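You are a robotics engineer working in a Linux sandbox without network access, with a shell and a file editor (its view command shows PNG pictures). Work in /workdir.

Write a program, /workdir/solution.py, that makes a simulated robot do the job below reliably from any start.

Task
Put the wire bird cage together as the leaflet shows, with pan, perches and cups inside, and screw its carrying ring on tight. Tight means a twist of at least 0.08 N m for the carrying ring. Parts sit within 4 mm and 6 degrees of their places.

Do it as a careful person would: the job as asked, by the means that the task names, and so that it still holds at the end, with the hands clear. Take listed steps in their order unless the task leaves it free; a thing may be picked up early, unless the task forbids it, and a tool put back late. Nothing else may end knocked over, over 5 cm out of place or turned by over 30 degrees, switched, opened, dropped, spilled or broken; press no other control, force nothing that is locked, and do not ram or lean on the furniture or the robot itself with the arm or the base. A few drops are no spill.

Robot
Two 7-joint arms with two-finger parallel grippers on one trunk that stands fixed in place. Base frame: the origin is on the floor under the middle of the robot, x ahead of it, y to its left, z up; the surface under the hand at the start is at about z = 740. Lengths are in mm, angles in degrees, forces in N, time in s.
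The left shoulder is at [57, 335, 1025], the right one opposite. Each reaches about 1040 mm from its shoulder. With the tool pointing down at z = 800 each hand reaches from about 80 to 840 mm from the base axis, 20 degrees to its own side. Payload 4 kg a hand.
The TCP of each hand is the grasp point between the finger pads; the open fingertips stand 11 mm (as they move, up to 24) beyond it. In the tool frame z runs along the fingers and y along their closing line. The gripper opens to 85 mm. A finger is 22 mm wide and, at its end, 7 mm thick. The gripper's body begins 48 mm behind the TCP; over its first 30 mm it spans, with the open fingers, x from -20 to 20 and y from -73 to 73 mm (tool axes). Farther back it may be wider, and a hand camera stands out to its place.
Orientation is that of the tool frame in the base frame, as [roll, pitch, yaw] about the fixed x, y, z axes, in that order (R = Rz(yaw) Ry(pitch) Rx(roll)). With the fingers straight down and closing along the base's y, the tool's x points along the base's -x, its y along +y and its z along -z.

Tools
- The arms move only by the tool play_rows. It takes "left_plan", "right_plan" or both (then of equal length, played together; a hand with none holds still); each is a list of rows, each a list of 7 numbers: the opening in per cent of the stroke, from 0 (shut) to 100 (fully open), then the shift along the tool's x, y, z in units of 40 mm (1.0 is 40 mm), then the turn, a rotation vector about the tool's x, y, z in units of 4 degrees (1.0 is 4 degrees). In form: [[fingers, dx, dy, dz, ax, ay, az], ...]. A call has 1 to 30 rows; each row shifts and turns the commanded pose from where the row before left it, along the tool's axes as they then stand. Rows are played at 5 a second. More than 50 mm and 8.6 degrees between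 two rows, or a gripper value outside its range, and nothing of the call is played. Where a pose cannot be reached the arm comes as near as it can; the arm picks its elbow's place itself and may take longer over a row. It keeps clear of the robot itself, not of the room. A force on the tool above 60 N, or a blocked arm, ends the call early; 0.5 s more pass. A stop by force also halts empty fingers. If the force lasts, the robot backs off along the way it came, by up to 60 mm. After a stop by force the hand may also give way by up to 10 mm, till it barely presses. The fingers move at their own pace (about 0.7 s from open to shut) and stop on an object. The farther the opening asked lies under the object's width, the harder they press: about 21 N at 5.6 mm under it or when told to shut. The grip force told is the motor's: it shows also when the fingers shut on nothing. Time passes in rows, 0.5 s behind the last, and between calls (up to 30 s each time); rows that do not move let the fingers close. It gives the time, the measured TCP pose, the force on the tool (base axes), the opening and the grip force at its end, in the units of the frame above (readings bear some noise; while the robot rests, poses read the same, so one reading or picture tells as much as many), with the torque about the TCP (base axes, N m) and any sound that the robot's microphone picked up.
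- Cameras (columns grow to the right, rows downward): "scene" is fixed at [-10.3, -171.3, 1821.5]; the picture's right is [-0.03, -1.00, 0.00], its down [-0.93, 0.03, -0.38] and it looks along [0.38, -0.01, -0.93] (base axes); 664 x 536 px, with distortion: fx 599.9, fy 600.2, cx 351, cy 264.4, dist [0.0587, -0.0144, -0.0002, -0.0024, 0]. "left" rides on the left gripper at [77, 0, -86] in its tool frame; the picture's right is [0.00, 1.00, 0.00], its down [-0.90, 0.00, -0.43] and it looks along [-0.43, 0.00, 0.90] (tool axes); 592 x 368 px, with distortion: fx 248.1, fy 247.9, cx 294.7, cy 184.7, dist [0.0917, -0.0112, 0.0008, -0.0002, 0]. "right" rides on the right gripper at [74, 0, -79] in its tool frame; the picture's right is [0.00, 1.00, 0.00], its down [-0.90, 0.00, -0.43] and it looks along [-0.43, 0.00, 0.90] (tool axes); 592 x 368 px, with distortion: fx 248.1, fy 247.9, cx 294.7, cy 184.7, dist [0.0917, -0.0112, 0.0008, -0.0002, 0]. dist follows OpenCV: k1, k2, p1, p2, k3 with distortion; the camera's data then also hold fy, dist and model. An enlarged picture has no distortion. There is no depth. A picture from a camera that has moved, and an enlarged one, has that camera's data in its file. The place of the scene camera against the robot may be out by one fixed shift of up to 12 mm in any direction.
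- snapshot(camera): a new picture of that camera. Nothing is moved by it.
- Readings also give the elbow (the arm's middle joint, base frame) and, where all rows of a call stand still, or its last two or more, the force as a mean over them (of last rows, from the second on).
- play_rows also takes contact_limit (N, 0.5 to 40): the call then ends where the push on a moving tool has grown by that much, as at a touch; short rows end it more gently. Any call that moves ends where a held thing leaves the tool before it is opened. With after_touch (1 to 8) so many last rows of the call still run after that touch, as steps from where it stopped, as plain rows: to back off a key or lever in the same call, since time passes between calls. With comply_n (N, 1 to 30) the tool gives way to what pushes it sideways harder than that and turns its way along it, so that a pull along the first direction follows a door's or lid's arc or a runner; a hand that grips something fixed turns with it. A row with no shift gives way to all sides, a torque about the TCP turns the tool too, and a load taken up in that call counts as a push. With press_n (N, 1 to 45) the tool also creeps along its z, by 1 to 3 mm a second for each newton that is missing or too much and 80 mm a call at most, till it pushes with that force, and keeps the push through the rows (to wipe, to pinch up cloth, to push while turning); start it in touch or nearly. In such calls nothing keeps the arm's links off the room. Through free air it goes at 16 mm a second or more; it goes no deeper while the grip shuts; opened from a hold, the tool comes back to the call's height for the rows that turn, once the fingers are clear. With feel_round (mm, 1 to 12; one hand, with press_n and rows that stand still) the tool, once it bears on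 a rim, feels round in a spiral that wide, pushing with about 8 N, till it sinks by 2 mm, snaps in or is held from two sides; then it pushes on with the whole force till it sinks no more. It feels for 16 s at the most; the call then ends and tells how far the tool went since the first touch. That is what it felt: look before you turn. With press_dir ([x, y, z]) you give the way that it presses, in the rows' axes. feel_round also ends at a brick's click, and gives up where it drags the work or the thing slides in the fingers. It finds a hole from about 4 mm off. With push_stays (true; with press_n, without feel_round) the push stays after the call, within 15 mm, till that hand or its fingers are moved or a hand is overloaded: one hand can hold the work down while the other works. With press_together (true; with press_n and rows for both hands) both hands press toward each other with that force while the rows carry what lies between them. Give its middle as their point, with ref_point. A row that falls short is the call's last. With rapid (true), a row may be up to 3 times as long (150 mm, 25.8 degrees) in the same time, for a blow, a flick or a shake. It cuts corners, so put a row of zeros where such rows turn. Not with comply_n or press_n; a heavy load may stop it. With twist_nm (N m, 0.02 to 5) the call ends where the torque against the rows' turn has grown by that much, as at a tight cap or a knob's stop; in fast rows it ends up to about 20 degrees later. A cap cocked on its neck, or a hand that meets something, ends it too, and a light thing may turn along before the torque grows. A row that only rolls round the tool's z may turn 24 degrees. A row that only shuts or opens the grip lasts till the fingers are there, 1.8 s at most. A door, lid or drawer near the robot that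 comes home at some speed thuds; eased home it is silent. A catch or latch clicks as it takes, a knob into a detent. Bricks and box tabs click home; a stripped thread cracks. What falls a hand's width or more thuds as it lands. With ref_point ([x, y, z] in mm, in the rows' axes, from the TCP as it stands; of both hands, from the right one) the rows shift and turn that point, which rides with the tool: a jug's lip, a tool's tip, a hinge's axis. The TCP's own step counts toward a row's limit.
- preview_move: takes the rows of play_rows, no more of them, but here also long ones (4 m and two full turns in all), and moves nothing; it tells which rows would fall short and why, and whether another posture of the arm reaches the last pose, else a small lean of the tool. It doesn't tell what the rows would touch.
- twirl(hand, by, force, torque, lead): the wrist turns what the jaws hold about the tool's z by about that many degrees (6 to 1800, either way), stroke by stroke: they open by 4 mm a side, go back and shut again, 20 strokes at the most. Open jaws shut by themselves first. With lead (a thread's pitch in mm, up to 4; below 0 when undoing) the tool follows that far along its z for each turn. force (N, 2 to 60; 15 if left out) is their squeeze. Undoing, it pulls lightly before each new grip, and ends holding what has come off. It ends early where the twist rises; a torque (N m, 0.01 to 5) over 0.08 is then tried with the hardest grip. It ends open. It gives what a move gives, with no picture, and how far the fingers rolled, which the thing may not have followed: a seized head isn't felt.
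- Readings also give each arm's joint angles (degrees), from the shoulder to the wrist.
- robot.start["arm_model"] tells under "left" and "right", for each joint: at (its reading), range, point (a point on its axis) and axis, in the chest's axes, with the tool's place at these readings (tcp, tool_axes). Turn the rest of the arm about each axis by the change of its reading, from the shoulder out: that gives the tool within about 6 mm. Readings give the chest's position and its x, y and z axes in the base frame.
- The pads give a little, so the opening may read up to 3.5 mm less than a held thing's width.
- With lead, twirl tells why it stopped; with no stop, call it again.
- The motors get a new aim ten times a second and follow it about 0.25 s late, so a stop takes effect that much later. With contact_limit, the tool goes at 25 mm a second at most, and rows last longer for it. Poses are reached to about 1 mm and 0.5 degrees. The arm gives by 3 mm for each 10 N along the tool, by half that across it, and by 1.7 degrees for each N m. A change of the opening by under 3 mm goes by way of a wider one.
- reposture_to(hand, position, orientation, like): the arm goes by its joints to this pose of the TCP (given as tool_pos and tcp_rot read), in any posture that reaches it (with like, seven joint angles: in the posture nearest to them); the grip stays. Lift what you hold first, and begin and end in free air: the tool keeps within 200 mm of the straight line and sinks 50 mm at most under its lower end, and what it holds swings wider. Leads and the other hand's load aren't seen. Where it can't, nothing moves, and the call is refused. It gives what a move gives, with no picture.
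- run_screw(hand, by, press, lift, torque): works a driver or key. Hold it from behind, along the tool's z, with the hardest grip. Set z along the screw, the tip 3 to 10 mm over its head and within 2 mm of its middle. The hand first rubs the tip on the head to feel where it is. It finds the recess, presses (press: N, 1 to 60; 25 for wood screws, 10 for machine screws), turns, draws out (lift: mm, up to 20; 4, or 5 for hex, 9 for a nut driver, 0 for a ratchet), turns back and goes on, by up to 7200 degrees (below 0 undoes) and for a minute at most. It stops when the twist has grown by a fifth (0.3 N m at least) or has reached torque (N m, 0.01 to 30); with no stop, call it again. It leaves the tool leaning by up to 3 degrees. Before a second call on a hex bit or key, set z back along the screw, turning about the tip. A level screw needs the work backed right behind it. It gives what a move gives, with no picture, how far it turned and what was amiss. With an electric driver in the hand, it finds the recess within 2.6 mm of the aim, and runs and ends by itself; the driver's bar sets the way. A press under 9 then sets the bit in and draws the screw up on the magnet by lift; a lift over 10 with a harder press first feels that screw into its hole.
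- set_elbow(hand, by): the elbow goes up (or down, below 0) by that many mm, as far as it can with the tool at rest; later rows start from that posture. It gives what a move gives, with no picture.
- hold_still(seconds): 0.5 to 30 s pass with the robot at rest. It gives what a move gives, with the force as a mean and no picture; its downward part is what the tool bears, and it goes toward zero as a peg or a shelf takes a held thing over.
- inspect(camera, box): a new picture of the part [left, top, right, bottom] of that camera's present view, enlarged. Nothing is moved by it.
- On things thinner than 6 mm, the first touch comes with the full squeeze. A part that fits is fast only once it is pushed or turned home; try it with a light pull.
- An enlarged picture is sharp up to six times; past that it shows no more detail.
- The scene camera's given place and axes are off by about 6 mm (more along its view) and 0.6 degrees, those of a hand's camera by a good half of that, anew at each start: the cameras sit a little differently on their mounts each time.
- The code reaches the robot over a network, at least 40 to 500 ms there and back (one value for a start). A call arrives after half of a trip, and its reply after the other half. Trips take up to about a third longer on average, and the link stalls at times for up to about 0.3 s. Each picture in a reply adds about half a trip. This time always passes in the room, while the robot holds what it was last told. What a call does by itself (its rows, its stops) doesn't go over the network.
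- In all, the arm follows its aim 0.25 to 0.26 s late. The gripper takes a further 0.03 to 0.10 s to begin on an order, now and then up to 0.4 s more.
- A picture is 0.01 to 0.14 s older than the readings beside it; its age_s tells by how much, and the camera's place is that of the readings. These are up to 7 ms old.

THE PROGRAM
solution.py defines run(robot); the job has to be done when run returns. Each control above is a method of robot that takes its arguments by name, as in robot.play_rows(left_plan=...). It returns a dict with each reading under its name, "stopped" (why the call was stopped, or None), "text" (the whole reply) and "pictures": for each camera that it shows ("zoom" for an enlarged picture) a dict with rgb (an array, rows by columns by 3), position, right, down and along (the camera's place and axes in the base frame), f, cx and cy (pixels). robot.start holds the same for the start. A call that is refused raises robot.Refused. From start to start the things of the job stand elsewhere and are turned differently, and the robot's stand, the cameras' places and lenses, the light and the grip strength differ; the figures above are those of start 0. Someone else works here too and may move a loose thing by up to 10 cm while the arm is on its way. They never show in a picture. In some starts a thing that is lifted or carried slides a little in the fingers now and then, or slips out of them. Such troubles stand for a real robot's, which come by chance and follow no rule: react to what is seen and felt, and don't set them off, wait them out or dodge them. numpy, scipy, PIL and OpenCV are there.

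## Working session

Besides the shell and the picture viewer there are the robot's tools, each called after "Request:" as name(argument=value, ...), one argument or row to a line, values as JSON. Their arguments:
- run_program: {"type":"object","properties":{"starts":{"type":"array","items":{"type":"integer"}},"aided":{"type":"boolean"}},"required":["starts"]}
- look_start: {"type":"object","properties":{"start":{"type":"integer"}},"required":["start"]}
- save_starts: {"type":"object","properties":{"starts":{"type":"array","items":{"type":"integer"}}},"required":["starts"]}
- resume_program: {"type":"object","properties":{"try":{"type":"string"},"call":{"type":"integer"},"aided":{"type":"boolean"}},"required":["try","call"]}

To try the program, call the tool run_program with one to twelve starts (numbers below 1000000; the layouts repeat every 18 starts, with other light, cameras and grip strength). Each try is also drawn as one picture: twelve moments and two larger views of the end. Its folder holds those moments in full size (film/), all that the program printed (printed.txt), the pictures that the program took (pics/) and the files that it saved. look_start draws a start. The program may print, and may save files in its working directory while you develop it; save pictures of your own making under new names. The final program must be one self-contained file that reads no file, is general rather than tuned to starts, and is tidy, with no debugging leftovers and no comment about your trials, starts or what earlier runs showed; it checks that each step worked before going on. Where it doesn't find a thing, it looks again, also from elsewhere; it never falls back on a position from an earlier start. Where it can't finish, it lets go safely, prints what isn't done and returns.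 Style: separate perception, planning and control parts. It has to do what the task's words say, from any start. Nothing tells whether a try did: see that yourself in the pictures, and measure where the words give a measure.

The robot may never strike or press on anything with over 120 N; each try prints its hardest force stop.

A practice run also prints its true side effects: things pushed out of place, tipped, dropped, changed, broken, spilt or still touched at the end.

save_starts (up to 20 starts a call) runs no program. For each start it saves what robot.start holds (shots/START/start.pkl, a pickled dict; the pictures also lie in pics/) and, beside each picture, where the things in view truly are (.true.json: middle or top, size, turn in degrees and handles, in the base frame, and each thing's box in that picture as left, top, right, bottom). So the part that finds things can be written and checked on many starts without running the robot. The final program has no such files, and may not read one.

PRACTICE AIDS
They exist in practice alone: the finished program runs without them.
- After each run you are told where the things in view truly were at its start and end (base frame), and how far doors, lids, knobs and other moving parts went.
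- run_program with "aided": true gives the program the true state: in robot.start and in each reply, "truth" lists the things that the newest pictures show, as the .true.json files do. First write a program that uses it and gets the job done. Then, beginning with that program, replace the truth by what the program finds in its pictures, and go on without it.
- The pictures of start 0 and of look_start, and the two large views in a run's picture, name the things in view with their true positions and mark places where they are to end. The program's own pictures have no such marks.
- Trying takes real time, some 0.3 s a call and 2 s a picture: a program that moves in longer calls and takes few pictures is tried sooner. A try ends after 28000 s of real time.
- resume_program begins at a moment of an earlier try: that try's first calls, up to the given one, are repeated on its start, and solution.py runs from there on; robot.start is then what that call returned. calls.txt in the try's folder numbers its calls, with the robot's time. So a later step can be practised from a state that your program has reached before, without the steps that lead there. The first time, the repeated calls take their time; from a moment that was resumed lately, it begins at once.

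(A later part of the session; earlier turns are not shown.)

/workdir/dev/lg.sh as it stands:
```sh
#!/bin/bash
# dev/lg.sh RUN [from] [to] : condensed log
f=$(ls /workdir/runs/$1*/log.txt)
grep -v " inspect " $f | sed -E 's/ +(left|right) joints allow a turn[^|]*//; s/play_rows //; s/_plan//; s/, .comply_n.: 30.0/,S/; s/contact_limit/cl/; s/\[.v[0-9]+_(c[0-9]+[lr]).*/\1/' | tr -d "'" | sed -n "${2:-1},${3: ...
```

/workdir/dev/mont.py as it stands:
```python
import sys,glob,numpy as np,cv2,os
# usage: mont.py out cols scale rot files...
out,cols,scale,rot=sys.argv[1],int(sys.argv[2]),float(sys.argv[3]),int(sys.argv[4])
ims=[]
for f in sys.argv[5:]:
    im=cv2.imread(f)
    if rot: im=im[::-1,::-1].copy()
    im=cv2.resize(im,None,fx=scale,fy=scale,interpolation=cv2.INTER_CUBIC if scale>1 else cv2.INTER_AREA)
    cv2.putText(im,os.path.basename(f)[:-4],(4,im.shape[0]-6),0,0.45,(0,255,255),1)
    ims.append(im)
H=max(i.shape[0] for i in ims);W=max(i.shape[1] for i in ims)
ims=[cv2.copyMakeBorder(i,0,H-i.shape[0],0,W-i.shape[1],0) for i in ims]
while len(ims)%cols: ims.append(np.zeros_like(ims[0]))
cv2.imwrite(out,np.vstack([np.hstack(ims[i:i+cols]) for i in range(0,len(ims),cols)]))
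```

Request:
run_program(
  starts=[12],
  aided=true,
)

```text
start 12: the program ran to its end; ended at 239 s after 109 calls; force stops 0; side effects: none; picture: runs/018_start12/film.png
truly, at the start (base frame, mm): cage base middle [404.0, -102.0, 818.0], turned -170.0 degrees; tin pan middle [392.0, -346.0, 758.0], turned -94.0 degrees; cage roof middle [564.0, -368.0, 791.0], turned -94.0 degrees; long cage wall middle [604.0, 206.0, 819.0], turned -93.0 degrees; long cage wall middle [534.0, 210.0, 819.0], turned -93.0 degrees; ringed cage wall middle [456.0, 215.0, 817.0], turned -93.0 degrees; cage door wall middle [361.0, 220.0, 819.0], turned -93.0 degrees; wooden perch middle [385.0, 112.0, 764.0], turned -93.0 degrees; blue feed cup middle [372.0, -513.0, 765.0], turned -8.0 degrees; wooden perch middle [382.0, 69.0, 764.0], turned -93.0 degrees; blue feed cup middle [603.0, -657.0, 756.0], turned -29.0 degrees; carrying ring middle [503.0, -654.0, 765.0], turned -136.0 degrees; parts board middle [469.0, 179.0, 755.0], turned -93.0 degrees; parts board middle [488.0, -387.0, 744.0], turned -94.0 degrees; leaflet middle [824.0, -85.0, 873.0], turned -98.0 degrees
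truly, at the end (base frame, mm): cage base middle [403.0, -102.0, 818.0], turned 176.0 degrees; tin pan middle [392.0, -346.0, 758.0], turned -94.0 degrees; cage roof middle [403.0, -102.0, 930.0], turned -5.0 degrees; long cage wall middle [604.0, 206.0, 819.0], turned -93.0 degrees; long cage wall middle [534.0, 210.0, 819.0], turned -93.0 degrees; ringed cage wall middle [456.0, 215.0, 817.0], turned -93.0 degrees; wooden perch middle [385.0, 112.0, 764.0], turned -93.0 degrees; blue feed cup middle [372.0, -513.0, 765.0], turned -8.0 degrees; wooden perch middle [382.0, 69.0, 764.0], turned -93.0 degrees; blue feed cup middle [603.0, -657.0, 756.0], turned -29.0 degrees; carrying ring middle [403.0, -102.0, 989.0], turned 115.0 degrees; parts board middle [469.0, 179.0, 755.0], turned -93.0 degrees; parts board middle [488.0, -387.0, 744.0], turned -94.0 degrees
cal [np.True_, np.True_]
landed [ 0.28 -0.04 -2.24  0.05  0.7  -0.08] [-0.2 -0.5  2.3]
check cage roof 0.84 [-0.58 -0.54 -1.58  0.    0.53 -0.22]
roof done 56.7
roof seen 0.8587719298245614 [ 0.16 -1.5  -0.32 -0.02  0.22 -0.18] grip [-1.22  0.17 -1.04  0.23  1.15 -0.28]
hit True 5.28755663498896
pressed 5.28755663498896 [-1.1  0.1  4.5] [0.04 0.16 0.03]
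stroke 0 4.99 [-0.5  0.4  3.7] [-0.03  0.02  0.02] 3.9 
stroke 1 4.49 [-0.4 -1.5  4.7] [-0.02  0.07 -0.02] 4.0 
stroke 2 3.99 [-1.2 -0.5  6.7] [-0.02  0.04  0.03] 4.0 
stroke 3 3.89 [-1.   0.2  3.3] [-0.02 -0.1   0.03] 3.8 
stroke 4 2.89 [ 1.3 -0.9  4.3] [0.03 0.08 0.  ] 4.1 
stroke 5 2.09 [-1.1  0.1  4.5] [ 0.02  0.04 -0.02] 4.2 
stroke 6 2.09 [ 0.2 -1.8  4.3] [0.02 0.06 0.03] 4.4 
stroke 7 1.49 [ 1.1 -0.7  4.5] [0.06 0.07 0.02] 3.9 
stroke 8 0.79 [-0.5 -0.4  4.2] [0.   0.06 0.02] 4.1 
stroke 9 0.69 [-0.7  0.2  4. ] [0.05 0.02 0.03] 3.9 
stroke 10 0.29 [-0.1  0.7  4.9] [-0.01  0.1   0.01] 4.0 
stroke 11 -0.21 [-0.6 -1.7  5. ] [-0.02  0.08  0.13] 3.7 
stroke 12 -0.71 [-1.  -0.9  0.5] [-0.06  0.05 -0.01] 4.1 stopped in row 2 (right hand): the torque grew by the amount asked; the commanded pose is 
more -0.71 124.59999999999998 [ 0.4 -0.8  4.5] [0.03 0.05 0.39] None
more -0.71 121.0 [-0.1 -0.8  3.4] [-0.05  0.02  0.73] None
more -0.61 117.20000000000002 [-0.5  0.4  4.7] [-0.02  0.03  0.75] None
more -0.71 113.1 [-1.3 -0.6  3.8] [ 0.02 -0.01  0.67] None
```

```bash
cd /workdir; python3 dev/mont.py view/a.png 4 0.65 0 runs/018_start12/peek_{00,01,02,06,10,12,14,99}.png;  W=330 dev/lg.sh 018 1 62| grep -v "^[0-9]* [0-9.]* {[a-z]*: 1,S}" | sed -E 's/press_dir: \[[^]]*\]//' | cut -c1-200 | sed -n 4,52p
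```

```text
3 7.7 {right: 30}  r [535.3, -301.0, 940.9] [-179.8, 0.1, -47.2] F[0.3, -0.1, 0.4] M[-0.02, 0.01, 0.03] gap 84.9 J[20, 29, 25, 90, -14, 64, -38]
4 10.5 {right: 11}  r [563.5, -368.2, 897.0] [179.8, 0.1, -123.9] F[-0.6, -0.4, -0.5] M[0.01, 0.0, 0.0] gap 84.9 J[21, 39, 42, 88, -28, 64, -96]
  fit 2 ROOF q=0.88 n=600 [ 564.58 -367.31  751.31] yaw -93.91 lean 0.06 moved [-0.73  0.53 -1.69  0.04 -0.05  0.09] c5r
6 12.5 {right: 4,S}  r [564.5, -367.4, 860.3] [-179.6, 0.0, -124.3] F[1.0, -0.4, 0.4] M[0.02, -0.01, 0.0] gap 49.9 J[20, 42, 41, 91, -31, 58, -94]
7 14.2 {right: 5,S, cl: 4}  r [565.2, -367.5, 834.6] [-179.6, 0.0, -124.3] F[0.3, 0.3, 0.3] M[-0.02, 0.03, 0.01] gap 49.9 J[19, 44, 40, 92, -32, 55, -93]
8 15.4 {right: 1}  r [565.0, -367.6, 834.5] [-179.6, 0.0, -124.2] F[0.0, -0.1, 2.2] M[0.06, 0.16, 0.05] gap 25.7 J[19, 44, 40, 93, -32, 55, -93]
9 17.1 {right: 5,S}  r [564.9, -367.2, 880.0] [-179.5, 0.0, -124.3] F[-0.7, 1.4, -1.0] M[0.01, 0.04, 0.01] gap 25.7 J[21, 40, 42, 90, -29, 61, -96]
10 23.6 {right: 22}  r [404.1, -102.3, 1000.2] [-179.5, -0.1, -20.4] F[0.4, 0.3, -0.5] M[0.0, -0.01, -0.01] gap 25.7 J[46, 16, 17, 96, -5, 68, -48]
11 28.1 {left: 17}  l [469.9, 93.8, 1019.0] [-179.7, 42.1, 72.4] F[0.6, -0.1, 0.1] M[-0.02, 0.0, -0.01] gap 85.4 J[2, 28, -4, 90, -40, 77, -63]
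  fit 3 ROOF q=0.83 n=600 [ 405.37 -102.87  916.06] yaw 9.72 lean 0.09 moved [ 0.85 -0.12 -1.15 -0.11  0.27 -0.07] c12l
  fit 4 BASE q=0.88 n=600 [ 404.57 -100.73  741.09] yaw -170.09 lean 0.04 moved [-0.79 -1.16  1.09 -0.01  0.04 -0.09] c12l
13 29.9 {right: 2,S}  r [404.1, -99.5, 989.2] [-179.5, -0.1, -20.5] F[-0.8, 0.2, -1.4] M[0.0, 0.02, -0.01] gap 25.7 J[46, 17, 17, 97, -6, 66, -48]
18 37.9 {left: 30}  l [357.2, 76.9, 1035.9] [-145.1, -8.8, -152.3] F[1.0, 0.4, 0.9] M[0.01, 0.02, -0.04] gap 85.4 J[-21, -1, -37, 121, -43, 48, 159]
19 45.0 {left: 13}  l [309.7, 68.1, 1042.3] [-180.0, 36.4, 120.1] F[-0.9, -0.1, -0.4] M[0.03, 0.01, -0.02] gap 85.4 J[122, -36, 51, 131, 49, 44, 144]
  fit 5 ROOF q=0.80 n=3962 [404.98 -99.4  904.71] yaw 9.79 lean 0.08 moved [ 0.12  0.65  0.06  0.1  -0.05  0.06] c14l
  fit 6 BASE q=0.75 n=2224 [ 405.02 -102.25  741.46] yaw -170.13 lean 0.61 moved [-0.17  1.58  0.37  0.08  0.56 -0.04] c14l
25 52.1 {right: 2,S, cl: 3}  r [402.3, -102.7, 976.2] [-179.5, -0.2, -20.5] F[0.2, 0.1, -1.9] M[0.02, -0.01, 0.01] gap 25.7 J[46, 18, 17, 99, -6, 63, -48]
26 54.0 {right: 6, press_n: 4, }  r [402.9, -102.5, 973.5] [-179.6, -0.1, -20.5] F[-0.2, -0.5, 2.3] M[-0.05, 0.04, 0.04] gap 25.7 J[46, 18, 17, 100, -6, 63, -48]
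## landed [ 0.28 -0.04 -2.24  0.05  0.7  -0.08] [-0.2 -0.5  2.3]
27 55.0 {right: 1}  r [402.3, -102.6, 971.7] [-179.6, -0.1, -20.5] F[0.7, 0.5, 0.0] M[0.0, 0.01, 0.02] gap 44.9 J[46, 18, 17, 100, -6, 63, -48]
28 56.7 {right: 5,S}  r [402.5, -103.1, 1017.3] [-179.6, -0.1, -20.5] F[1.1, 0.2, -0.6] M[-0.02, -0.01, 0.01] gap 44.9 J[46, 15, 17, 94, -5, 71, -49]
  fit 7 BASE q=0.79 n=509 [ 404.31 -101.45  741.02] yaw -169.95 lean 0.42 moved [ 0.57 -0.91 -0.43  0.03 -0.2   0.18] c29l
  fit 8 ROOF q=0.83 n=600 [ 402.75 -102.01  889.44] yaw 9.83 lean 0.16 moved [-0.58 -0.54 -1.58  0.    0.53 -0.22] c29l
## check cage roof 0.84 [-0.58 -0.54 -1.58  0.    0.53 -0.22]
## roof done 56.7
30 62.4 {right: 20}  r [502.9, -654.8, 837.4] [-179.9, -0.1, -135.8] F[0.1, 0.2, 0.0] M[0.02, -0.03, 0.04] gap 84.5 J[-13, 49, 42, 82, -35, 62, -73]
  fit 9 RING q=0.91 n=255 [ 503.35 -653.69  741.4 ] yaw 45.15 lean 0.47 moved [ 0.47 -0.02  1.    0.01  0.47  1.15] c31r
32 64.2 {right: 4,S}  r [504.3, -652.7, 806.7] [179.9, -0.5, -135.2] F[1.0, -0.6, -0.1] M[-0.01, -0.02, -0.02] gap 36.1 J[-14, 52, 41, 84, -36, 59, -72]
33 65.9 {right: 5,S, cl: 4}  r [503.0, -654.2, 780.5] [179.9, -0.5, -135.2] F[0.3, 0.1, 0.5] M[-0.01, 0.02, -0.01] gap 36.1 J[-14, 54, 40, 84, -38, 56, -71]
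34 67.1 {right: 1}  r [502.9, -654.2, 780.4] [179.9, -0.5, -134.9] F[0.1, 0.0, -0.1] M[0.0, 0.0, -0.02] gap 3.9 J[-14, 54, 40, 84, -38, 56, -71]
35 68.7 {right: 5,S}  r [503.5, -653.8, 826.0] [179.9, -0.6, -134.9] F[0.3, 0.6, -0.7] M[0.0, 0.0, -0.02] gap 3.9 J[-14, 50, 42, 83, -35, 61, -73]
36 76.0 {right: 30}  r [417.5, -178.1, 1031.3] [179.7, 0.1, 92.1] F[0.2, -0.2, -1.0] M[0.0, -0.02, -0.01] gap 3.9 J[13, 13, -13, 95, 3, 72, 66]
37 78.5 {right: 9}  r [404.0, -101.2, 1035.8] [179.6, 0.2, 130.0] F[-0.6, 0.8, -0.6] M[0.01, 0.01, -0.03] gap 3.9 J[17, 16, -22, 90, 6, 74, 90]
  fit 10 RING q=0.79 n=143 [ 404.57 -101.45  997.57] yaw -49.72 lean 0.96 moved [-0.59  0.04  0.76 -0.14  1.18  0.22] c38r
  fit 11 ROOF q=0.86 n=1140 [ 403.64 -102.83  890.7 ] yaw 9.87 lean 0.22 moved [ 0.16 -1.5  -0.32 -0.02  0.22 -0.18] c39r
## roof seen 0.8587719298245614 [ 0.16 -1.5  -0.32 -0.02  0.22 -0.18] grip [-1.22  0.17 -1.04  0.23  1.15 -0.28]
40 81.4 {left: 5}  l [365.1, 18.2, 1061.6] [-179.8, 44.1, 108.1] F[0.8, 0.6, -0.3] M[0.0, 0.06, -0.05] gap 85.4 J[135, -46, 65, 124, 55, 40, 160]
41 82.4 {right: 2,S}  r [402.0, -101.1, 1020.2] [179.8, 1.3, 129.5] F[0.7, 0.7, -0.7] M[-0.02, 0.02, 0.03] gap 3.9 J[18, 17, -22, 93, 8, 71, 88]
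44 84.8 {right: 3,S, cl: 3}  r [402.8, -101.9, 1010.2] [179.9, 1.2, 129.5] F[0.4, 0.8, -0.2] M[0.0, 0.05, 0.02] gap 3.9 J[18, 18, -22, 94, 8, 70, 88] STOP stopped in row 3 (right hand): the force on t
## hit True 5.28755663498896
45 86.7 {right: 6, press_n: 5, }  r [402.8, -101.9, 1010.2] [179.9, 1.2, 129.5] F[-1.1, 0.1, 4.5] M[0.04, 0.16, 0.03] gap 3.9 J[18, 18, -22, 94, 8, 70, 88]
## pressed 5.28755663498896 [-1.1  0.1  4.5] [0.04 0.16 0.03]
47 92.2 {right: 18, press_n: 5, , twist_nm: 0.15}  r [404.4, -103.1, 1009.9] [-179.9, 1.2, -50.2] F[-0.5, 0.4, 3.7] M[-0.03, 0.02, 0.02] gap 3.9 J[40, 16, 10, 94, -4, 70, -79]
## stroke 0 4.99 [-0.5  0.4  3.7] [-0.03  0.02  0.02] 3.9 
49 94.5 {right: 1}  r [404.3, -103.0, 1009.8] [180.0, 1.1, -50.2] F[0.9, 1.3, 0.0] M[-0.02, 0.01, -0.01] gap 50.0 J[40, 16, 10, 94, -4, 70, -79]
50 97.6 {right: 9}  r [402.1, -102.1, 1007.9] [179.6, 1.3, 129.5] F[0.1, -0.4, 1.2] M[-0.01, 0.01, 0.02] gap 50.0 J[-13, 48, -94, 94, 49, 91, 47]
51 99.0 {right: 1}  r [402.1, -102.2, 1009.8] [179.7, 1.2, 129.7] F[0.3, -0.9, 5.0] M[-0.1, 0.12, 0.05] gap 4.0 J[-13, 48, -94, 93, 49, 91, 48]
52 104.3 {right: 18, press_n: 5, , twist_nm: 0.15}  r [404.2, -103.9, 1009.4] [-180.0, 1.1, -50.6] F[-0.4, -1.5, 4.7] M[-0.02, 0.07, -0.02] gap 4.0 J[3, 21, -41, 93, 13, 71, -97]
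## stroke 1 4.49 [-0.4 -1.5  4.7] [-0.02  0.07 -0.02] 4.0 
```

View /workdir/view/a.png

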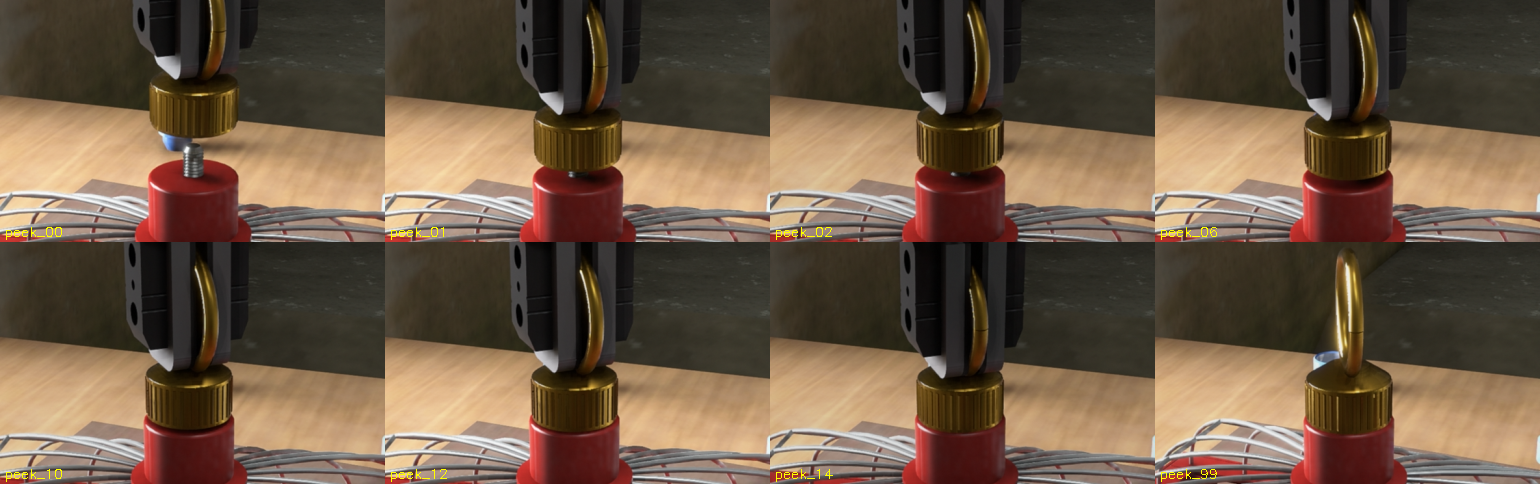

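```bash
cd /workdir; wc -l src/*.py dev/*.py dev/*.sh; cat src/a_geometry.py src/b_shapes.py
```

```text
    87 src/a_geometry.py
   275 src/b_shapes.py
   192 src/c_fitting.py
   229 src/e_planning.py
   147 src/f_control.py
   131 src/g_cell.py
   171 src/h_job.py
    39 dev/ba.py
    12 dev/draw.py
    11 dev/e1.py
    38 dev/e2.py
    28 dev/e3.py
    22 dev/e4.py
    63 dev/ex.py
    58 dev/hooks.py
    10 dev/layouts.py
    25 dev/lib.py
    25 dev/m1.py
    12 dev/m10.py
    12 dev/m11.py
    22 dev/m12.py
    60 dev/m13.py
    22 dev/m14.py
    18 dev/m15.py
    13 dev/m16.py
    10 dev/m17.py
     9 dev/m18.py
    21 dev/m19.py
    11 dev/m2.py
    13 dev/m20.py
     8 dev/m21.py
    18 dev/m22.py
    13 dev/m3.py
    17 dev/m4.py
    35 dev/m5.py
    18 dev/m6.py
    28 dev/m7.py
     6 dev/m8.py
    13 dev/m9.py
    86 dev/meas.py
    36 dev/mock.py
    14 dev/mont.py
    16 dev/t1.py
    31 dev/t2.py
    19 dev/t3.py
    10 dev/truths.py
    87 dev/x1.py
    19 dev/x2.py
    11 dev/x3.py
    27 dev/x4.py
    34 dev/x5.py
    54 dev/xcommon.py
     3 dev/all3.sh
     7 dev/build.sh
     4 dev/lg.sh
     5 dev/resume.sh
  2405 total
import itertools
from dataclasses import dataclass, field
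from functools import cached_property, lru_cache

import cv2
import numpy as np
from scipy.sparse.csgraph import dijkstra
from scipy.spatial.transform import Rotation


# ----------------------------------------------------------------------------
# Rigid frames (4 x 4 matrices; mm and degrees)
# ----------------------------------------------------------------------------

X, Y, Z = np.eye(3)
SAME = np.eye(4)


def frame(axes=np.eye(3), origin=(0, 0, 0)):
    result = np.eye(4)
    result[:3, :3] = axes
    result[:3, 3] = origin
    return result


def shift(x=0.0, y=0.0, z=0.0):
    return frame(origin=(x, y, z))


def turn(axis, degrees):
    return frame(Rotation.from_rotvec(np.multiply(axis, degrees), degrees=True).as_matrix())


def level(x, y, z, yaw):
    return shift(x, y, z) @ turn(Z, yaw)


def inverse(pose):
    return frame(pose[:3, :3].T, -pose[:3, :3].T @ pose[:3, 3])


def carry(pose, points):
    """Points of the frame `pose`, expressed in its parent."""
    return np.asarray(points, float) @ pose[:3, :3].T + pose[:3, 3]


def from_twist(twist):
    """The frame for three shifts and a rotation vector."""
    return frame(Rotation.from_rotvec(twist[3:], degrees=True).as_matrix(), twist[:3])


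def to_twist(pose):
    return np.r_[pose[:3, 3], Rotation.from_matrix(pose[:3, :3]).as_rotvec(degrees=True)]


def apart(first, second):
    """Distance and angle between two frames."""
    twist = to_twist(inverse(first) @ second)
    return np.linalg.norm(twist[:3]), np.linalg.norm(twist[3:])


def unit(vectors):
    vectors = np.asarray(vectors, float)
    return vectors / np.maximum(np.linalg.norm(vectors, axis=-1, keepdims=True), 1e-9)


def angle_between(first, second):
    return np.degrees(np.arccos(np.clip((unit(first) * unit(second)).sum(-1), -1, 1)))


def heading(vector):
    return np.degrees(np.arctan2(vector[1], vector[0]))


def lean(pose):
    """Angle between a frame's z and the vertical."""
    return angle_between(pose[:3, 2], Z)


def levelled(pose):
    return level(*pose[:3, 3], heading(pose[:3, 0]))


def wrapped(degrees, period=360):
    return (degrees + period / 2) % period - period / 2


# ----------------------------------------------------------------------------
# Perception: the shapes of the kit's parts and of the hand
# ----------------------------------------------------------------------------

class Shape:
    """A rigid thing as the camera sees it: edges, wires, boxes and a body of revolution about z.

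    `lines` are rows of two ends and a wire radius (0 for a plain edge); `boxes` and the
    `profile` of (radius, height) pairs are opaque; `bulk` are the boxes that a hand must avoid.
    """

    def __init__(self, lines=(), boxes=(), profile=(), bulk=None):
        self.lines = np.array(lines, float).reshape(-1, 7)
        self.boxes = np.array(boxes, float).reshape(-1, 2, 3)
        self.profile = np.array(profile, float).reshape(-1, 2)
        ends = np.vstack([self.lines[:, :3] - self.lines[:, 6:], self.lines[:, 3:6] + self.lines[:, 6:],
                          self.boxes.reshape(-1, 3),
                          *(np.c_[side * self.profile[:, [0, 0]], self.profile[:, 1]] for side in (-1, 1))])
        self.low, self.high = ends.min(0), ends.max(0)
        self.middle = (self.low + self.high) / 2
        self.corners = np.array(list(itertools.product(*zip(self.low, self.high))))
        self.bulk = np.array([(self.low, self.high)] if bulk is None else bulk, float)

    @cached_property
    def skin(self):
        """Points all over the faces of the bulk."""
        points = []
        for low, high in self.bulk:
            grid = np.stack(np.meshgrid(*(np.linspace(a, b, 2 + int((b - a) // 16)) for a, b in zip(low, high))), -1)
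            points.append(grid[((grid == low) | (grid == high)).any(-1)])
        return np.vstack(points)

    def distance(self, points):
        """How far the nearest of the points is from the bulk (negative inside)."""
        beyond = np.maximum(self.bulk[:, 0, None] - points, points - self.bulk[:, 1, None])
        return (np.linalg.norm(np.maximum(beyond, 0), axis=-1) + np.minimum(beyond.max(-1), 0)).min()

    def flanks(self, eye):
        """The straight sides of the body of revolution, as seen from `eye`."""
        lines = []
        for (r0, z0), (r1, z1) in zip(self.profile, self.profile[1:]):
            if z1 - z0 < 4:
                continue
            cosine = (r0 + (r1 - r0) * (eye[2] - z0) / (z1 - z0)) / max(np.hypot(*eye[:2]), 1e-6)
            if abs(cosine) < 1:
                for angle in np.arctan2(eye[1], eye[0]) + np.array([-1, 1]) * np.arccos(cosine):
                    c, s = np.cos(angle), np.sin(angle)
                    lines.append((r0 * c, r0 * s, z0, r1 * c, r1 * s, z1, 0))
        return np.array(lines).reshape(-1, 7)

    def outline(self, eye, spacing):
        """Points, directions and wire radii along all lines that `eye` can see."""
        lines = np.vstack([self.lines, self.flanks(eye)])
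        spans = lines[:, 3:6] - lines[:, :3]
        ends = np.cumsum(np.linalg.norm(spans, axis=1))
        walked = np.arange(spacing / 2, ends[-1], spacing)
        index = np.searchsorted(ends, walked)
        tangents = unit(spans)[index]
        points = lines[index, 3:6] - tangents * (ends[index] - walked)[:, None]
        seen = ~self.hides(points, eye)
        return points[seen], tangents[seen], lines[index, 6][seen]

    def hides(self, points, eye):
        """Which points have an opaque part of this shape between them and `eye`."""
        way = eye - points
        way = np.where(abs(way) < 1e-9, 1e-9, way)
        hidden = np.zeros(len(points), bool)
        for low, high in self.boxes:
            first, second = (low + 0.1 - points) / way, (high - 0.1 - points) / way
            enter, leave = np.minimum(first, second).max(1), np.maximum(first, second).min(1)
            hidden |= (leave > np.maximum(enter, 0)) & (enter < 1)
        if len(self.profile):
            radii, heights = self.profile.T
            size = max(np.ptp(heights), radii.max())
            nearest = np.maximum(((np.array([0, 0, heights.mean()]) - points) * unit(way)).sum(1) - 1.2 * size, 0)
            steps = nearest[:, None] + np.r_[0.5, 1, np.linspace(2, 2.4 * size, 16)]
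            probes = points[:, None] + unit(way)[:, None] * steps[..., None]
            wall = np.interp(probes[..., 2], heights, radii)
            between = (probes[..., 2] > heights[0] + 0.1) & (probes[..., 2] < heights[-1] - 0.1)
            hidden |= (between & (np.hypot(probes[..., 0], probes[..., 1]) < wall - 0.15)).any(1)
        return hidden


def chain(points, radius=0.0):
    return [(*a, *b, radius) for a, b in zip(points, points[1:])]


def loop(points, radius=0.0):
    return chain([*points, points[0]], radius)


def arc(radius, first, last, steps, pose=SAME):
    angles = np.radians(np.linspace(first, last, steps + 1))
    return list(carry(pose, np.c_[np.cos(angles), np.sin(angles), 0 * angles] * radius))


def circle(radius, pose=SAME, wire=0.0):
    return chain(arc(radius, 0, 360, 36, pose), wire)


def box(xs, ys, zs):
    return tuple(zip(sorted(xs), sorted(ys), sorted(zs)))


def centred(half_x, half_y, zs):
    return box((-half_x, half_x), (-half_y, half_y), zs)


def lid(of_box, wire=0.0):
    """The four upper edges of a box."""
    (x0, y0, _), (x1, y1, z) = of_box
    return loop([(x0, y0, z), (x1, y0, z), (x1, y1, z), (x0, y1, z)], wire)


# The base's frame: origin under its middle, x along its length.
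FLOOR_Z = 14.0
POST_TOP = 156.0
WALL_AT = (100.0, 70.0)

# A wall's frame: origin in the middle of its lower edge, x along it, y toward the inside of the cage.
WALL_HEIGHT, WIRE = 140.0, 1.5
HOOK_X, HOOK_Y, PERCH_Z = 40.0, 7.8, 91.0
HOLDER_X, HOLDER_Y, HOLDER_Z = 30.0, 22.7, 100.0

CUP_RADIUS, CUP_STEP, CUP_HEIGHT = 18.5, 16.0, 32.0
NUT_RADIUS, NUT_HEIGHT, LOOP_Z = 12.0, 12.0, 31.0
HUB_RADIUS, HUB_TOP, STUD_TOP = 12.5, 76.0, 85.0
PAN_HALF, PAN_HEIGHT = (90.3, 60.2), 18.0
BOARD_TOP = 9.0


def base_shape():
    """The plate with four posts; each post has a slot toward either neighbour."""
    plate = centred(117.1, 87.1, (0, FLOOR_Z - 0.9))
    lines, boxes, bulk = lid(plate), [plate], [plate]
    inner, bottom, slot, outer = -7.9, -3.45, 2.12, 7.9
    section = np.array([(outer, outer), (inner, outer), (inner, slot), (bottom, slot), (bottom, -slot),
                        (inner, -slot), (inner, inner), (-slot, inner), (-slot, bottom), (slot, bottom),
                        (slot, inner), (outer, inner)])
    blocks = np.array([(bottom, outer, bottom, outer), (inner, bottom, slot, outer), (slot, outer, inner, bottom),
                       (inner, -slot, inner, -slot), (inner, outer, inner, outer)])
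    for sides in itertools.product((-1, 1), repeat=2):
        corners = (section + WALL_AT) * sides
        lines += loop([(x, y, POST_TOP) for x, y in corners])
        lines += [(x, y, FLOOR_Z + 20, x, y, POST_TOP - 2, 0) for x, y in corners[[0, 1, 2, 5, 6, 7, 10, 11]]]
        *pieces, post = (box((block[:2] + WALL_AT[0]) * sides[0], (block[2:] + WALL_AT[1]) * sides[1],
                             (FLOOR_Z, POST_TOP)) for block in blocks)
        boxes += pieces
        bulk.append(post)
    return Shape(lines, boxes, bulk=bulk)


def wall_shape(half_width, fittings):
    """A wire frame with upright bars, two rails and the wires of its fittings."""
    end, top, bars = half_width - WIRE, WALL_HEIGHT - WIRE, int(half_width / 14)
    lines = loop([(-end, 0, WIRE), (end, 0, WIRE), (end, 0, top), (-end, 0, top)], WIRE)
    lines += [(x, 0, 4, x, 0, top - 3, 0.8) for x in 13.32 * np.arange(-bars, bars + 1)]
    lines += [(3 - end, 0, z, end - 3, 0, z, 1.05) for z in (30, 100)]
    extra = Shape(fittings)
    return Shape(lines + fittings, bulk=[centred(half_width, WIRE, (0, WALL_HEIGHT)), (extra.low, extra.high)])


def hook_wires():
    bend = [(-9.5, 0, 11), *arc(6.8, 180, 360, 6, turn(X, 90)), (9.5, 0, 11)]
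    return [line for x in (-HOOK_X, HOOK_X) for line in chain(list(carry(shift(x, HOOK_Y, PERCH_Z + 1), bend)), 1.0)]


def holder_wires():
    return [line for x in (-HOLDER_X, HOLDER_X) for line in circle(17, shift(x, HOLDER_Y, HOLDER_Z), 1.0)]


def door_wires():
    return loop([(33.4, 0, 30), *arc(33.4, 0, 180, 12, shift(z=79.8) @ turn(X, 90)), (-33.4, 0, 30)], 1.9)


def roof_shape():
    """A frame with a dome of wires that meet under the hub."""
    rim = 9.7
    outer, inner = centred(110.9, 80.9, (0, rim)), centred(96.8, 66.8, (0, rim))
    lines = lid(outer) + lid(inner) + lid(centred(110.9, 80.9, (0, 0))) + lid(centred(73.8, 51.7, (0, 42.1)), 0.9)
    lines += circle(HUB_RADIUS, shift(z=HUB_TOP)) + circle(17, shift(z=57.8))
    dome = [(99, 69, 31), (88, 61, 43), (74, 52, 51), (52, 36, 58), (13, 13, STUD_TOP)]
    boxes = [box((-110.9, 110.9), (side * 66.8, side * 80.9), (0, rim)) for side in (-1, 1)]
    boxes += [box((side * 96.8, side * 110.9), (-80.9, 80.9), (0, rim)) for side in (-1, 1)]
    return Shape(lines, boxes, [(17, 54), (17, 57.8), (HUB_RADIUS, 57.8), (HUB_RADIUS, HUB_TOP)],
                 [outer] + [centred(x, y, (0, z)) for x, y, z in dome])


def pan_shape():
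    corner = 6.0
    rim = [point for k, sides in enumerate([(1, 1), (-1, 1), (-1, -1), (1, -1)]) for point in
           arc(corner, 90 * k, 90 * k + 90, 3, shift(*np.multiply(np.subtract(PAN_HALF, corner), sides), PAN_HEIGHT))]
    return Shape(loop(rim), [centred(PAN_HALF[0] - 1, PAN_HALF[1] - 1, (0, PAN_HEIGHT - 1))])


def cup_shape():
    lines = circle(10.8) + circle(CUP_RADIUS, shift(z=CUP_STEP))
    lines += circle(CUP_RADIUS, shift(z=CUP_HEIGHT)) + circle(16.1, shift(z=CUP_HEIGHT))
    return Shape(lines, profile=[(10.8, 0), (14.7, 8), (14.7, CUP_STEP), (CUP_RADIUS, CUP_STEP),
                                 (CUP_RADIUS, CUP_HEIGHT)])


def ring_shape():
    """A knurled nut under a loop that stands in its x-z plane."""
    lines = circle(NUT_RADIUS) + circle(NUT_RADIUS, shift(z=NUT_HEIGHT))
    lines += circle(16, shift(z=LOOP_Z) @ turn(X, 90), 2.2)
    return Shape(lines, profile=[(NUT_RADIUS, 0), (NUT_RADIUS, NUT_HEIGHT), (5, 15)])


def perch_shape():
    """A rod along z, with its origin in the middle."""
    return Shape(circle(5, shift(z=-67)) + circle(5, shift(z=67)), profile=[(5, -67), (5, 67)])


RACK_SLOTS = (-115.0, -40.0, 55.4, 125.5)
RACK_MIDDLE = -35.0
RACK_PERCHES = (72.0, 115.0)


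def rack_shape():
    """The board with a pair of rails for each wall and two cradles for each perch."""
    board = centred(140, 165, (0, BOARD_TOP))
    rails = [box((RACK_MIDDLE - 55, RACK_MIDDLE + 55), (y + 2.45 * side, y + 11 * side), (BOARD_TOP, 31))
             for y in RACK_SLOTS for side in (-1, 1)]
    cradles = [box((x - 10, x + 10), (y - 5, y + 5), (BOARD_TOP, 26)) for x in RACK_PERCHES for y in (-35, -125)]
    return Shape([line for solid in [board] + rails for line in lid(solid)], [board] + rails,
                 bulk=[board] + rails + cradles)


BASE, ROOF, PAN, CUP = base_shape(), roof_shape(), pan_shape(), cup_shape()
RING, PERCH, RACK = ring_shape(), perch_shape(), rack_shape()
LONG_WALL = wall_shape(95.85, hook_wires())
RINGED_WALL = wall_shape(65.85, holder_wires())
DOOR_WALL = wall_shape(65.85, door_wires())

FULL_GAP = 85.0


def fingertip(gap):
    """How far the fingertips stand beyond the TCP at an opening."""
    return np.sqrt(57.5 ** 2 - (gap / 2 - 5.7) ** 2) - 33.1


def pads_shape():
    """The edges of the open finger pads that the hand's own camera sees, in the tool frame."""
    tip, root, lines = 8.7, -28.7, []
    for side in (-1, 1):
        face, seam, back = side * 42.55, side * 44.03, side * 49.07
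        lines += [(8, face, tip, -8, face, tip, 0), (-10.92, face, tip - 3, -10.92, face, root + 4, 0)]
        lines += [(10.92, y, tip - 5, 10.92, y, root + 2, 0) for y in (seam, back)]
        lines += [(10.92, seam, z, 10.92, back, z, 0) for z in (tip - 3.43, root)]
    return Shape(lines)


PADS = pads_shape()


@lru_cache(maxsize=None)
def hand_shape(gap):
    """The gripper, its camera and the wrist, in the tool frame."""
    half, tip = gap / 2, fingertip(gap)
    solids = [centred(40, 44, (-135, -80)), box((-58, -30), (-16, 16), (-135, -74)), centred(48, 48, (-355, -125))]
    knuckle, crank = np.array([half + 32, tip - 48]), np.array([max(half + 32, 65), -61 - 0.28 * gap])
    links = np.linspace(knuckle, crank, 4)
    for side in (-1, 1):
        solids += [box((-11, 11), (side * half, side * (half + 7)), (tip - 40, tip)),
                   box((-7, 7), (side * (half + 7), side * (half + 13)), (tip - 42, tip - 9)),
                   box((-19, 19), (side * half, side * (half + 18)), (tip - 58, tip - 40)),
                   box((-19, 19), (side * max(half - 22, 0), side * (half + 18)), (-98, tip - 56))]
        solids += [box((-11, 11), (side * half, side * out), (-98, front + 2))
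                   for out, front in zip(links[1:, 0], links[:-1, 1])]
    camera = [box((60, 102), (-15, 15), (-112, -72)), box((30, 92), (-47, 47), (-175, -108))]
    return Shape(boxes=solids, bulk=solids + camera)
```

```bash
cd /workdir; cat src/c_fitting.py
```

```text
# ----------------------------------------------------------------------------
# Perception: fitting a shape's outline to pictures
# ----------------------------------------------------------------------------

class View:
    """A picture without distortion and the frame of its camera (x right, y down, z ahead).

    `screens` are the (pose, shape) pairs of the hands, which hide what lies behind them.
    """

    def __init__(self, picture, pose, screens=()):
        self.rgb, self.focal = picture["rgb"], picture["f"]
        self.centre = np.array([picture["cx"], picture["cy"]]) - 0.5
        self.size = np.array(self.rgb.shape[1::-1])
        self.pose, self.eye, self.screens = pose, pose[:3, 3], list(screens)

    @cached_property
    def smooth(self):
        return cv2.GaussianBlur(self.rgb.astype(np.float32), (0, 0), 0.8)

    def project(self, points):
        """Pixels and depths of points."""
        local = carry(inverse(self.pose), points)
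        depth = np.maximum(local[..., 2], 1e-3)
        return local[..., :2] / depth[..., None] * self.focal + self.centre, depth

    def ray(self, pixels):
        flat = (np.asarray(pixels, float) - self.centre) / self.focal
        return unit(np.concatenate([flat, np.ones_like(flat[..., :1])], -1) @ self.pose[:3, :3].T)

    def at_height(self, pixels, height):
        ray = self.ray(pixels)
        return self.eye + ray * (height - self.eye[2]) / np.minimum(ray[..., 2:], -1e-3)

    def shows(self, points, others=()):
        """Which points are inside the picture and hidden neither by a hand nor by `others`."""
        pixels, depth = self.project(points)
        seen = (depth > 30) & np.all((pixels > 3) & (pixels < self.size - 4), axis=-1)
        for pose, shape in [*self.screens, *others]:
            back = inverse(pose)
            seen[seen] = ~shape.hides(carry(back, points[seen]), carry(back, self.eye))
        return seen


class Trace:
    """The outline of a shape at a pose in one view, with the edge strength across it."""

    MOST_POINTS = 600

    def __init__(self, view, shape, pose, others=()):
        self.view = view
        eye = carry(inverse(pose), view.eye)
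        spacing = np.clip(4 * np.linalg.norm(eye - shape.middle) / view.focal, 0.5, 5)
        points, tangents, radii = shape.outline(eye, spacing)
        pixels, depth = view.project(carry(pose, points))
        run = view.project(carry(pose, points + 0.2 * tangents))[0] - pixels
        broadside = np.linalg.norm(run, axis=1) * depth / view.focal > 0.04
        keep = np.flatnonzero(view.shows(carry(pose, points), others) & broadside)
        if len(keep) > self.MOST_POINTS:
            keep = keep[np.linspace(0, len(keep) - 1, self.MOST_POINTS).astype(int)]
        self.points, self.pixels, self.along = points[keep], pixels[keep], unit(run[keep])
        self.across = self.along[:, ::-1] * [1, -1]
        self.scale = view.focal / depth[keep]
        self.half_width = radii[keep] * self.scale
        self.trust, self.found = np.zeros(len(keep)), self.pixels

    def __len__(self):
        return len(self.points)

    def strength(self, reach):
        """Edge strength (0 to 1) at whole-pixel offsets from -reach to reach across each point."""
        wire = np.where(self.half_width > 0, np.hypot(self.half_width, 0.8), 0)[:, None]

        def slope(offsets):
            rise = 0
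            for along, side in itertools.product((-1.5, 0, 1.5), (-1, 1)):
                at = (self.pixels[:, None] + (offsets + 0.7 * side)[..., None] * self.across[:, None]
                      + along * self.along[:, None]).astype(np.float32)
                rise = rise + side * cv2.remap(self.view.smooth, at[..., 0], at[..., 1], cv2.INTER_LINEAR,
                                               borderMode=cv2.BORDER_REPLICATE)
            return np.linalg.norm(rise, axis=-1) / 3

        offsets = np.arange(-reach, reach + 1.0)
        value = slope(offsets - wire)
        if wire.any():
            value = np.sqrt(value * slope(offsets + wire))
        return value / (value + 25)

    def match(self, tolerance):
        """Finds the best edge within about `tolerance` mm of each point."""
        spread = np.maximum(tolerance * self.scale, 1.0)
        reach = int(np.ceil(2 * spread.max())) + 1
        value = self.strength(reach)
        left, middle, right = value[:, :-2], value[:, 1:-1], value[:, 2:]
        offsets = np.arange(1 - reach, reach) + 0.5 * (right - left) / np.maximum(2 * middle - left - right, 1e-6)
        peak = (middle >= left) & (middle > right) & (middle > 0.2)
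        merit = np.where(peak, middle * np.exp(-0.5 * np.minimum((offsets / spread[:, None]) ** 2, 50)), 0)
        rows, best = np.arange(len(self)), merit.argmax(1)
        self.trust = np.where(merit[rows, best] > 0.02, middle[rows, best], 0)
        self.found = self.pixels + np.where(self.trust > 0, offsets[rows, best], 0)[:, None] * self.across

    def misfit(self, pose):
        """How far (px) each point lies from its matched edge at that pose."""
        return ((self.view.project(carry(pose, self.points))[0] - self.found) * self.across).sum(1)

    def on_edge(self, pose):
        return (self.trust > 0) & (abs(self.misfit(pose)) < np.maximum(0.45 * self.scale, 0.9))

    def rates(self, pose):
        """Pixels across the outline for a small twist of the shape."""
        relative = inverse(self.view.pose) @ pose
        local = carry(relative, self.points)
        flat = local[:, :2] / local[:, 2:]
        pull = np.c_[self.across, -(self.across * flat).sum(1)] * self.view.focal / local[:, 2:] @ relative[:3, :3]
        return np.c_[pull, np.radians(np.cross(self.points, pull))]


@dataclass
class Fit:
    """Where a shape was found. `quality` is the share of its outline that lies on edges."""
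    pose: np.ndarray
    quality: float = 0.0
    traces: list = field(default_factory=list)


def leeway(spread, about=SAME):
    """The twists by which a shape may be off: `spread` (three shifts, three turns) in its frame `about`."""
    axes = about[:3, :3]
    swing = np.radians(np.cross(about[:3, 3], axes.T).T)
    return np.block([[axes, swing], [np.zeros((3, 3)), axes]]) * np.maximum(spread, 1e-3)


def trace_all(views, shape, pose, others=()):
    traces = (Trace(view, shape, pose, others) for view in views)
    return [trace for trace in traces if len(trace) >= 8]


def search(traces, pose, play):
    """The pose with the strongest outline within the leeway `play` of the given one."""
    random = np.random.default_rng(0)
    rates = [trace.rates(pose) @ play for trace in traces]
    reaches = [int(np.clip(2.5 * np.linalg.norm(rate, axis=1).max(), 4, 150)) for rate in rates]
    profiles = [trace.strength(reach).astype(np.float32) for trace, reach in zip(traces, reaches)]
    profiles = [profile - cv2.blur(profile, (41, 1)) * 0.7 for profile in profiles]
    in_mm = np.vstack([rate / trace.scale[:, None] for rate, trace in zip(rates, traces)])
    stiffness = in_mm.T @ in_mm / len(in_mm)
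    tries = np.vstack([np.zeros(6), random.normal(size=(2000, 6))])
    for blur in np.geomspace(max(0.22 * np.sqrt(np.trace(stiffness)), 0.3), 0.2, 7):
        score = -0.003 * (tries ** 2).sum(1)
        for trace, rate, reach, profile in zip(traces, rates, reaches, profiles):
            soft = cv2.GaussianBlur(profile, (0, 1), max(blur * np.median(trace.scale), 0.5))
            rows = np.arange(0, len(trace), 2)
            columns = np.clip(np.rint(tries @ rate[rows].T).astype(int) + reach, 0, 2 * reach)
            score = score + soft[rows, columns].sum(1) * 2 / len(in_mm)
        best = tries[np.argsort(-score)[:80]]
        jitter = np.linalg.cholesky(np.linalg.inv(stiffness / blur ** 2 + 4 * np.eye(6)))
        tries = np.vstack([best, np.repeat(best, 8, 0) + 0.6 * random.normal(size=(640, 6)) @ jitter.T])
    return pose @ from_twist(play @ best[0])


def adjust(traces, pose, guess, play, tolerance):
    """Robust least squares on matched traces, held loosely to the guess."""
    for softening in (2, 1, 1):
        normal, pull = np.eye(6), -np.linalg.solve(play, to_twist(inverse(guess) @ pose))
        for trace in traces:
            misfit, rate = trace.misfit(pose), trace.rates(pose) @ play
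            outlying = misfit / np.maximum(0.5 * tolerance * trace.scale, 0.6) / softening
            weight = trace.trust / (0.25 + (0.15 * trace.scale) ** 2) / (1 + outlying ** 2) * min(1, 150 / len(trace))
            normal = normal + rate.T @ (rate * weight[:, None])
            pull = pull - rate.T @ (misfit * weight)
        pose = pose @ from_twist(play @ np.linalg.solve(normal, pull))
    return pose


def locate(views, shape, guess, play, others=()):
    """Finds a shape within the leeway `play` of a guess. `others` are (pose, shape) pairs that may hide it."""
    pose = guess
    for share in (1, 0.3):
        traces = trace_all(views, shape, pose, others)
        if not traces:
            return Fit(guess)
        pose = search(traces, pose, play * share)
    for tolerance in (0.8, 0.5, 0.35):
        traces = trace_all(views, shape, pose, others)
        if not traces:
            return Fit(guess)
        for trace in traces:
            trace.match(tolerance)
        pose = adjust(traces, pose, guess, play, tolerance)
    return Fit(pose, np.concatenate([trace.on_edge(pose) for trace in traces]).mean(), traces)
```

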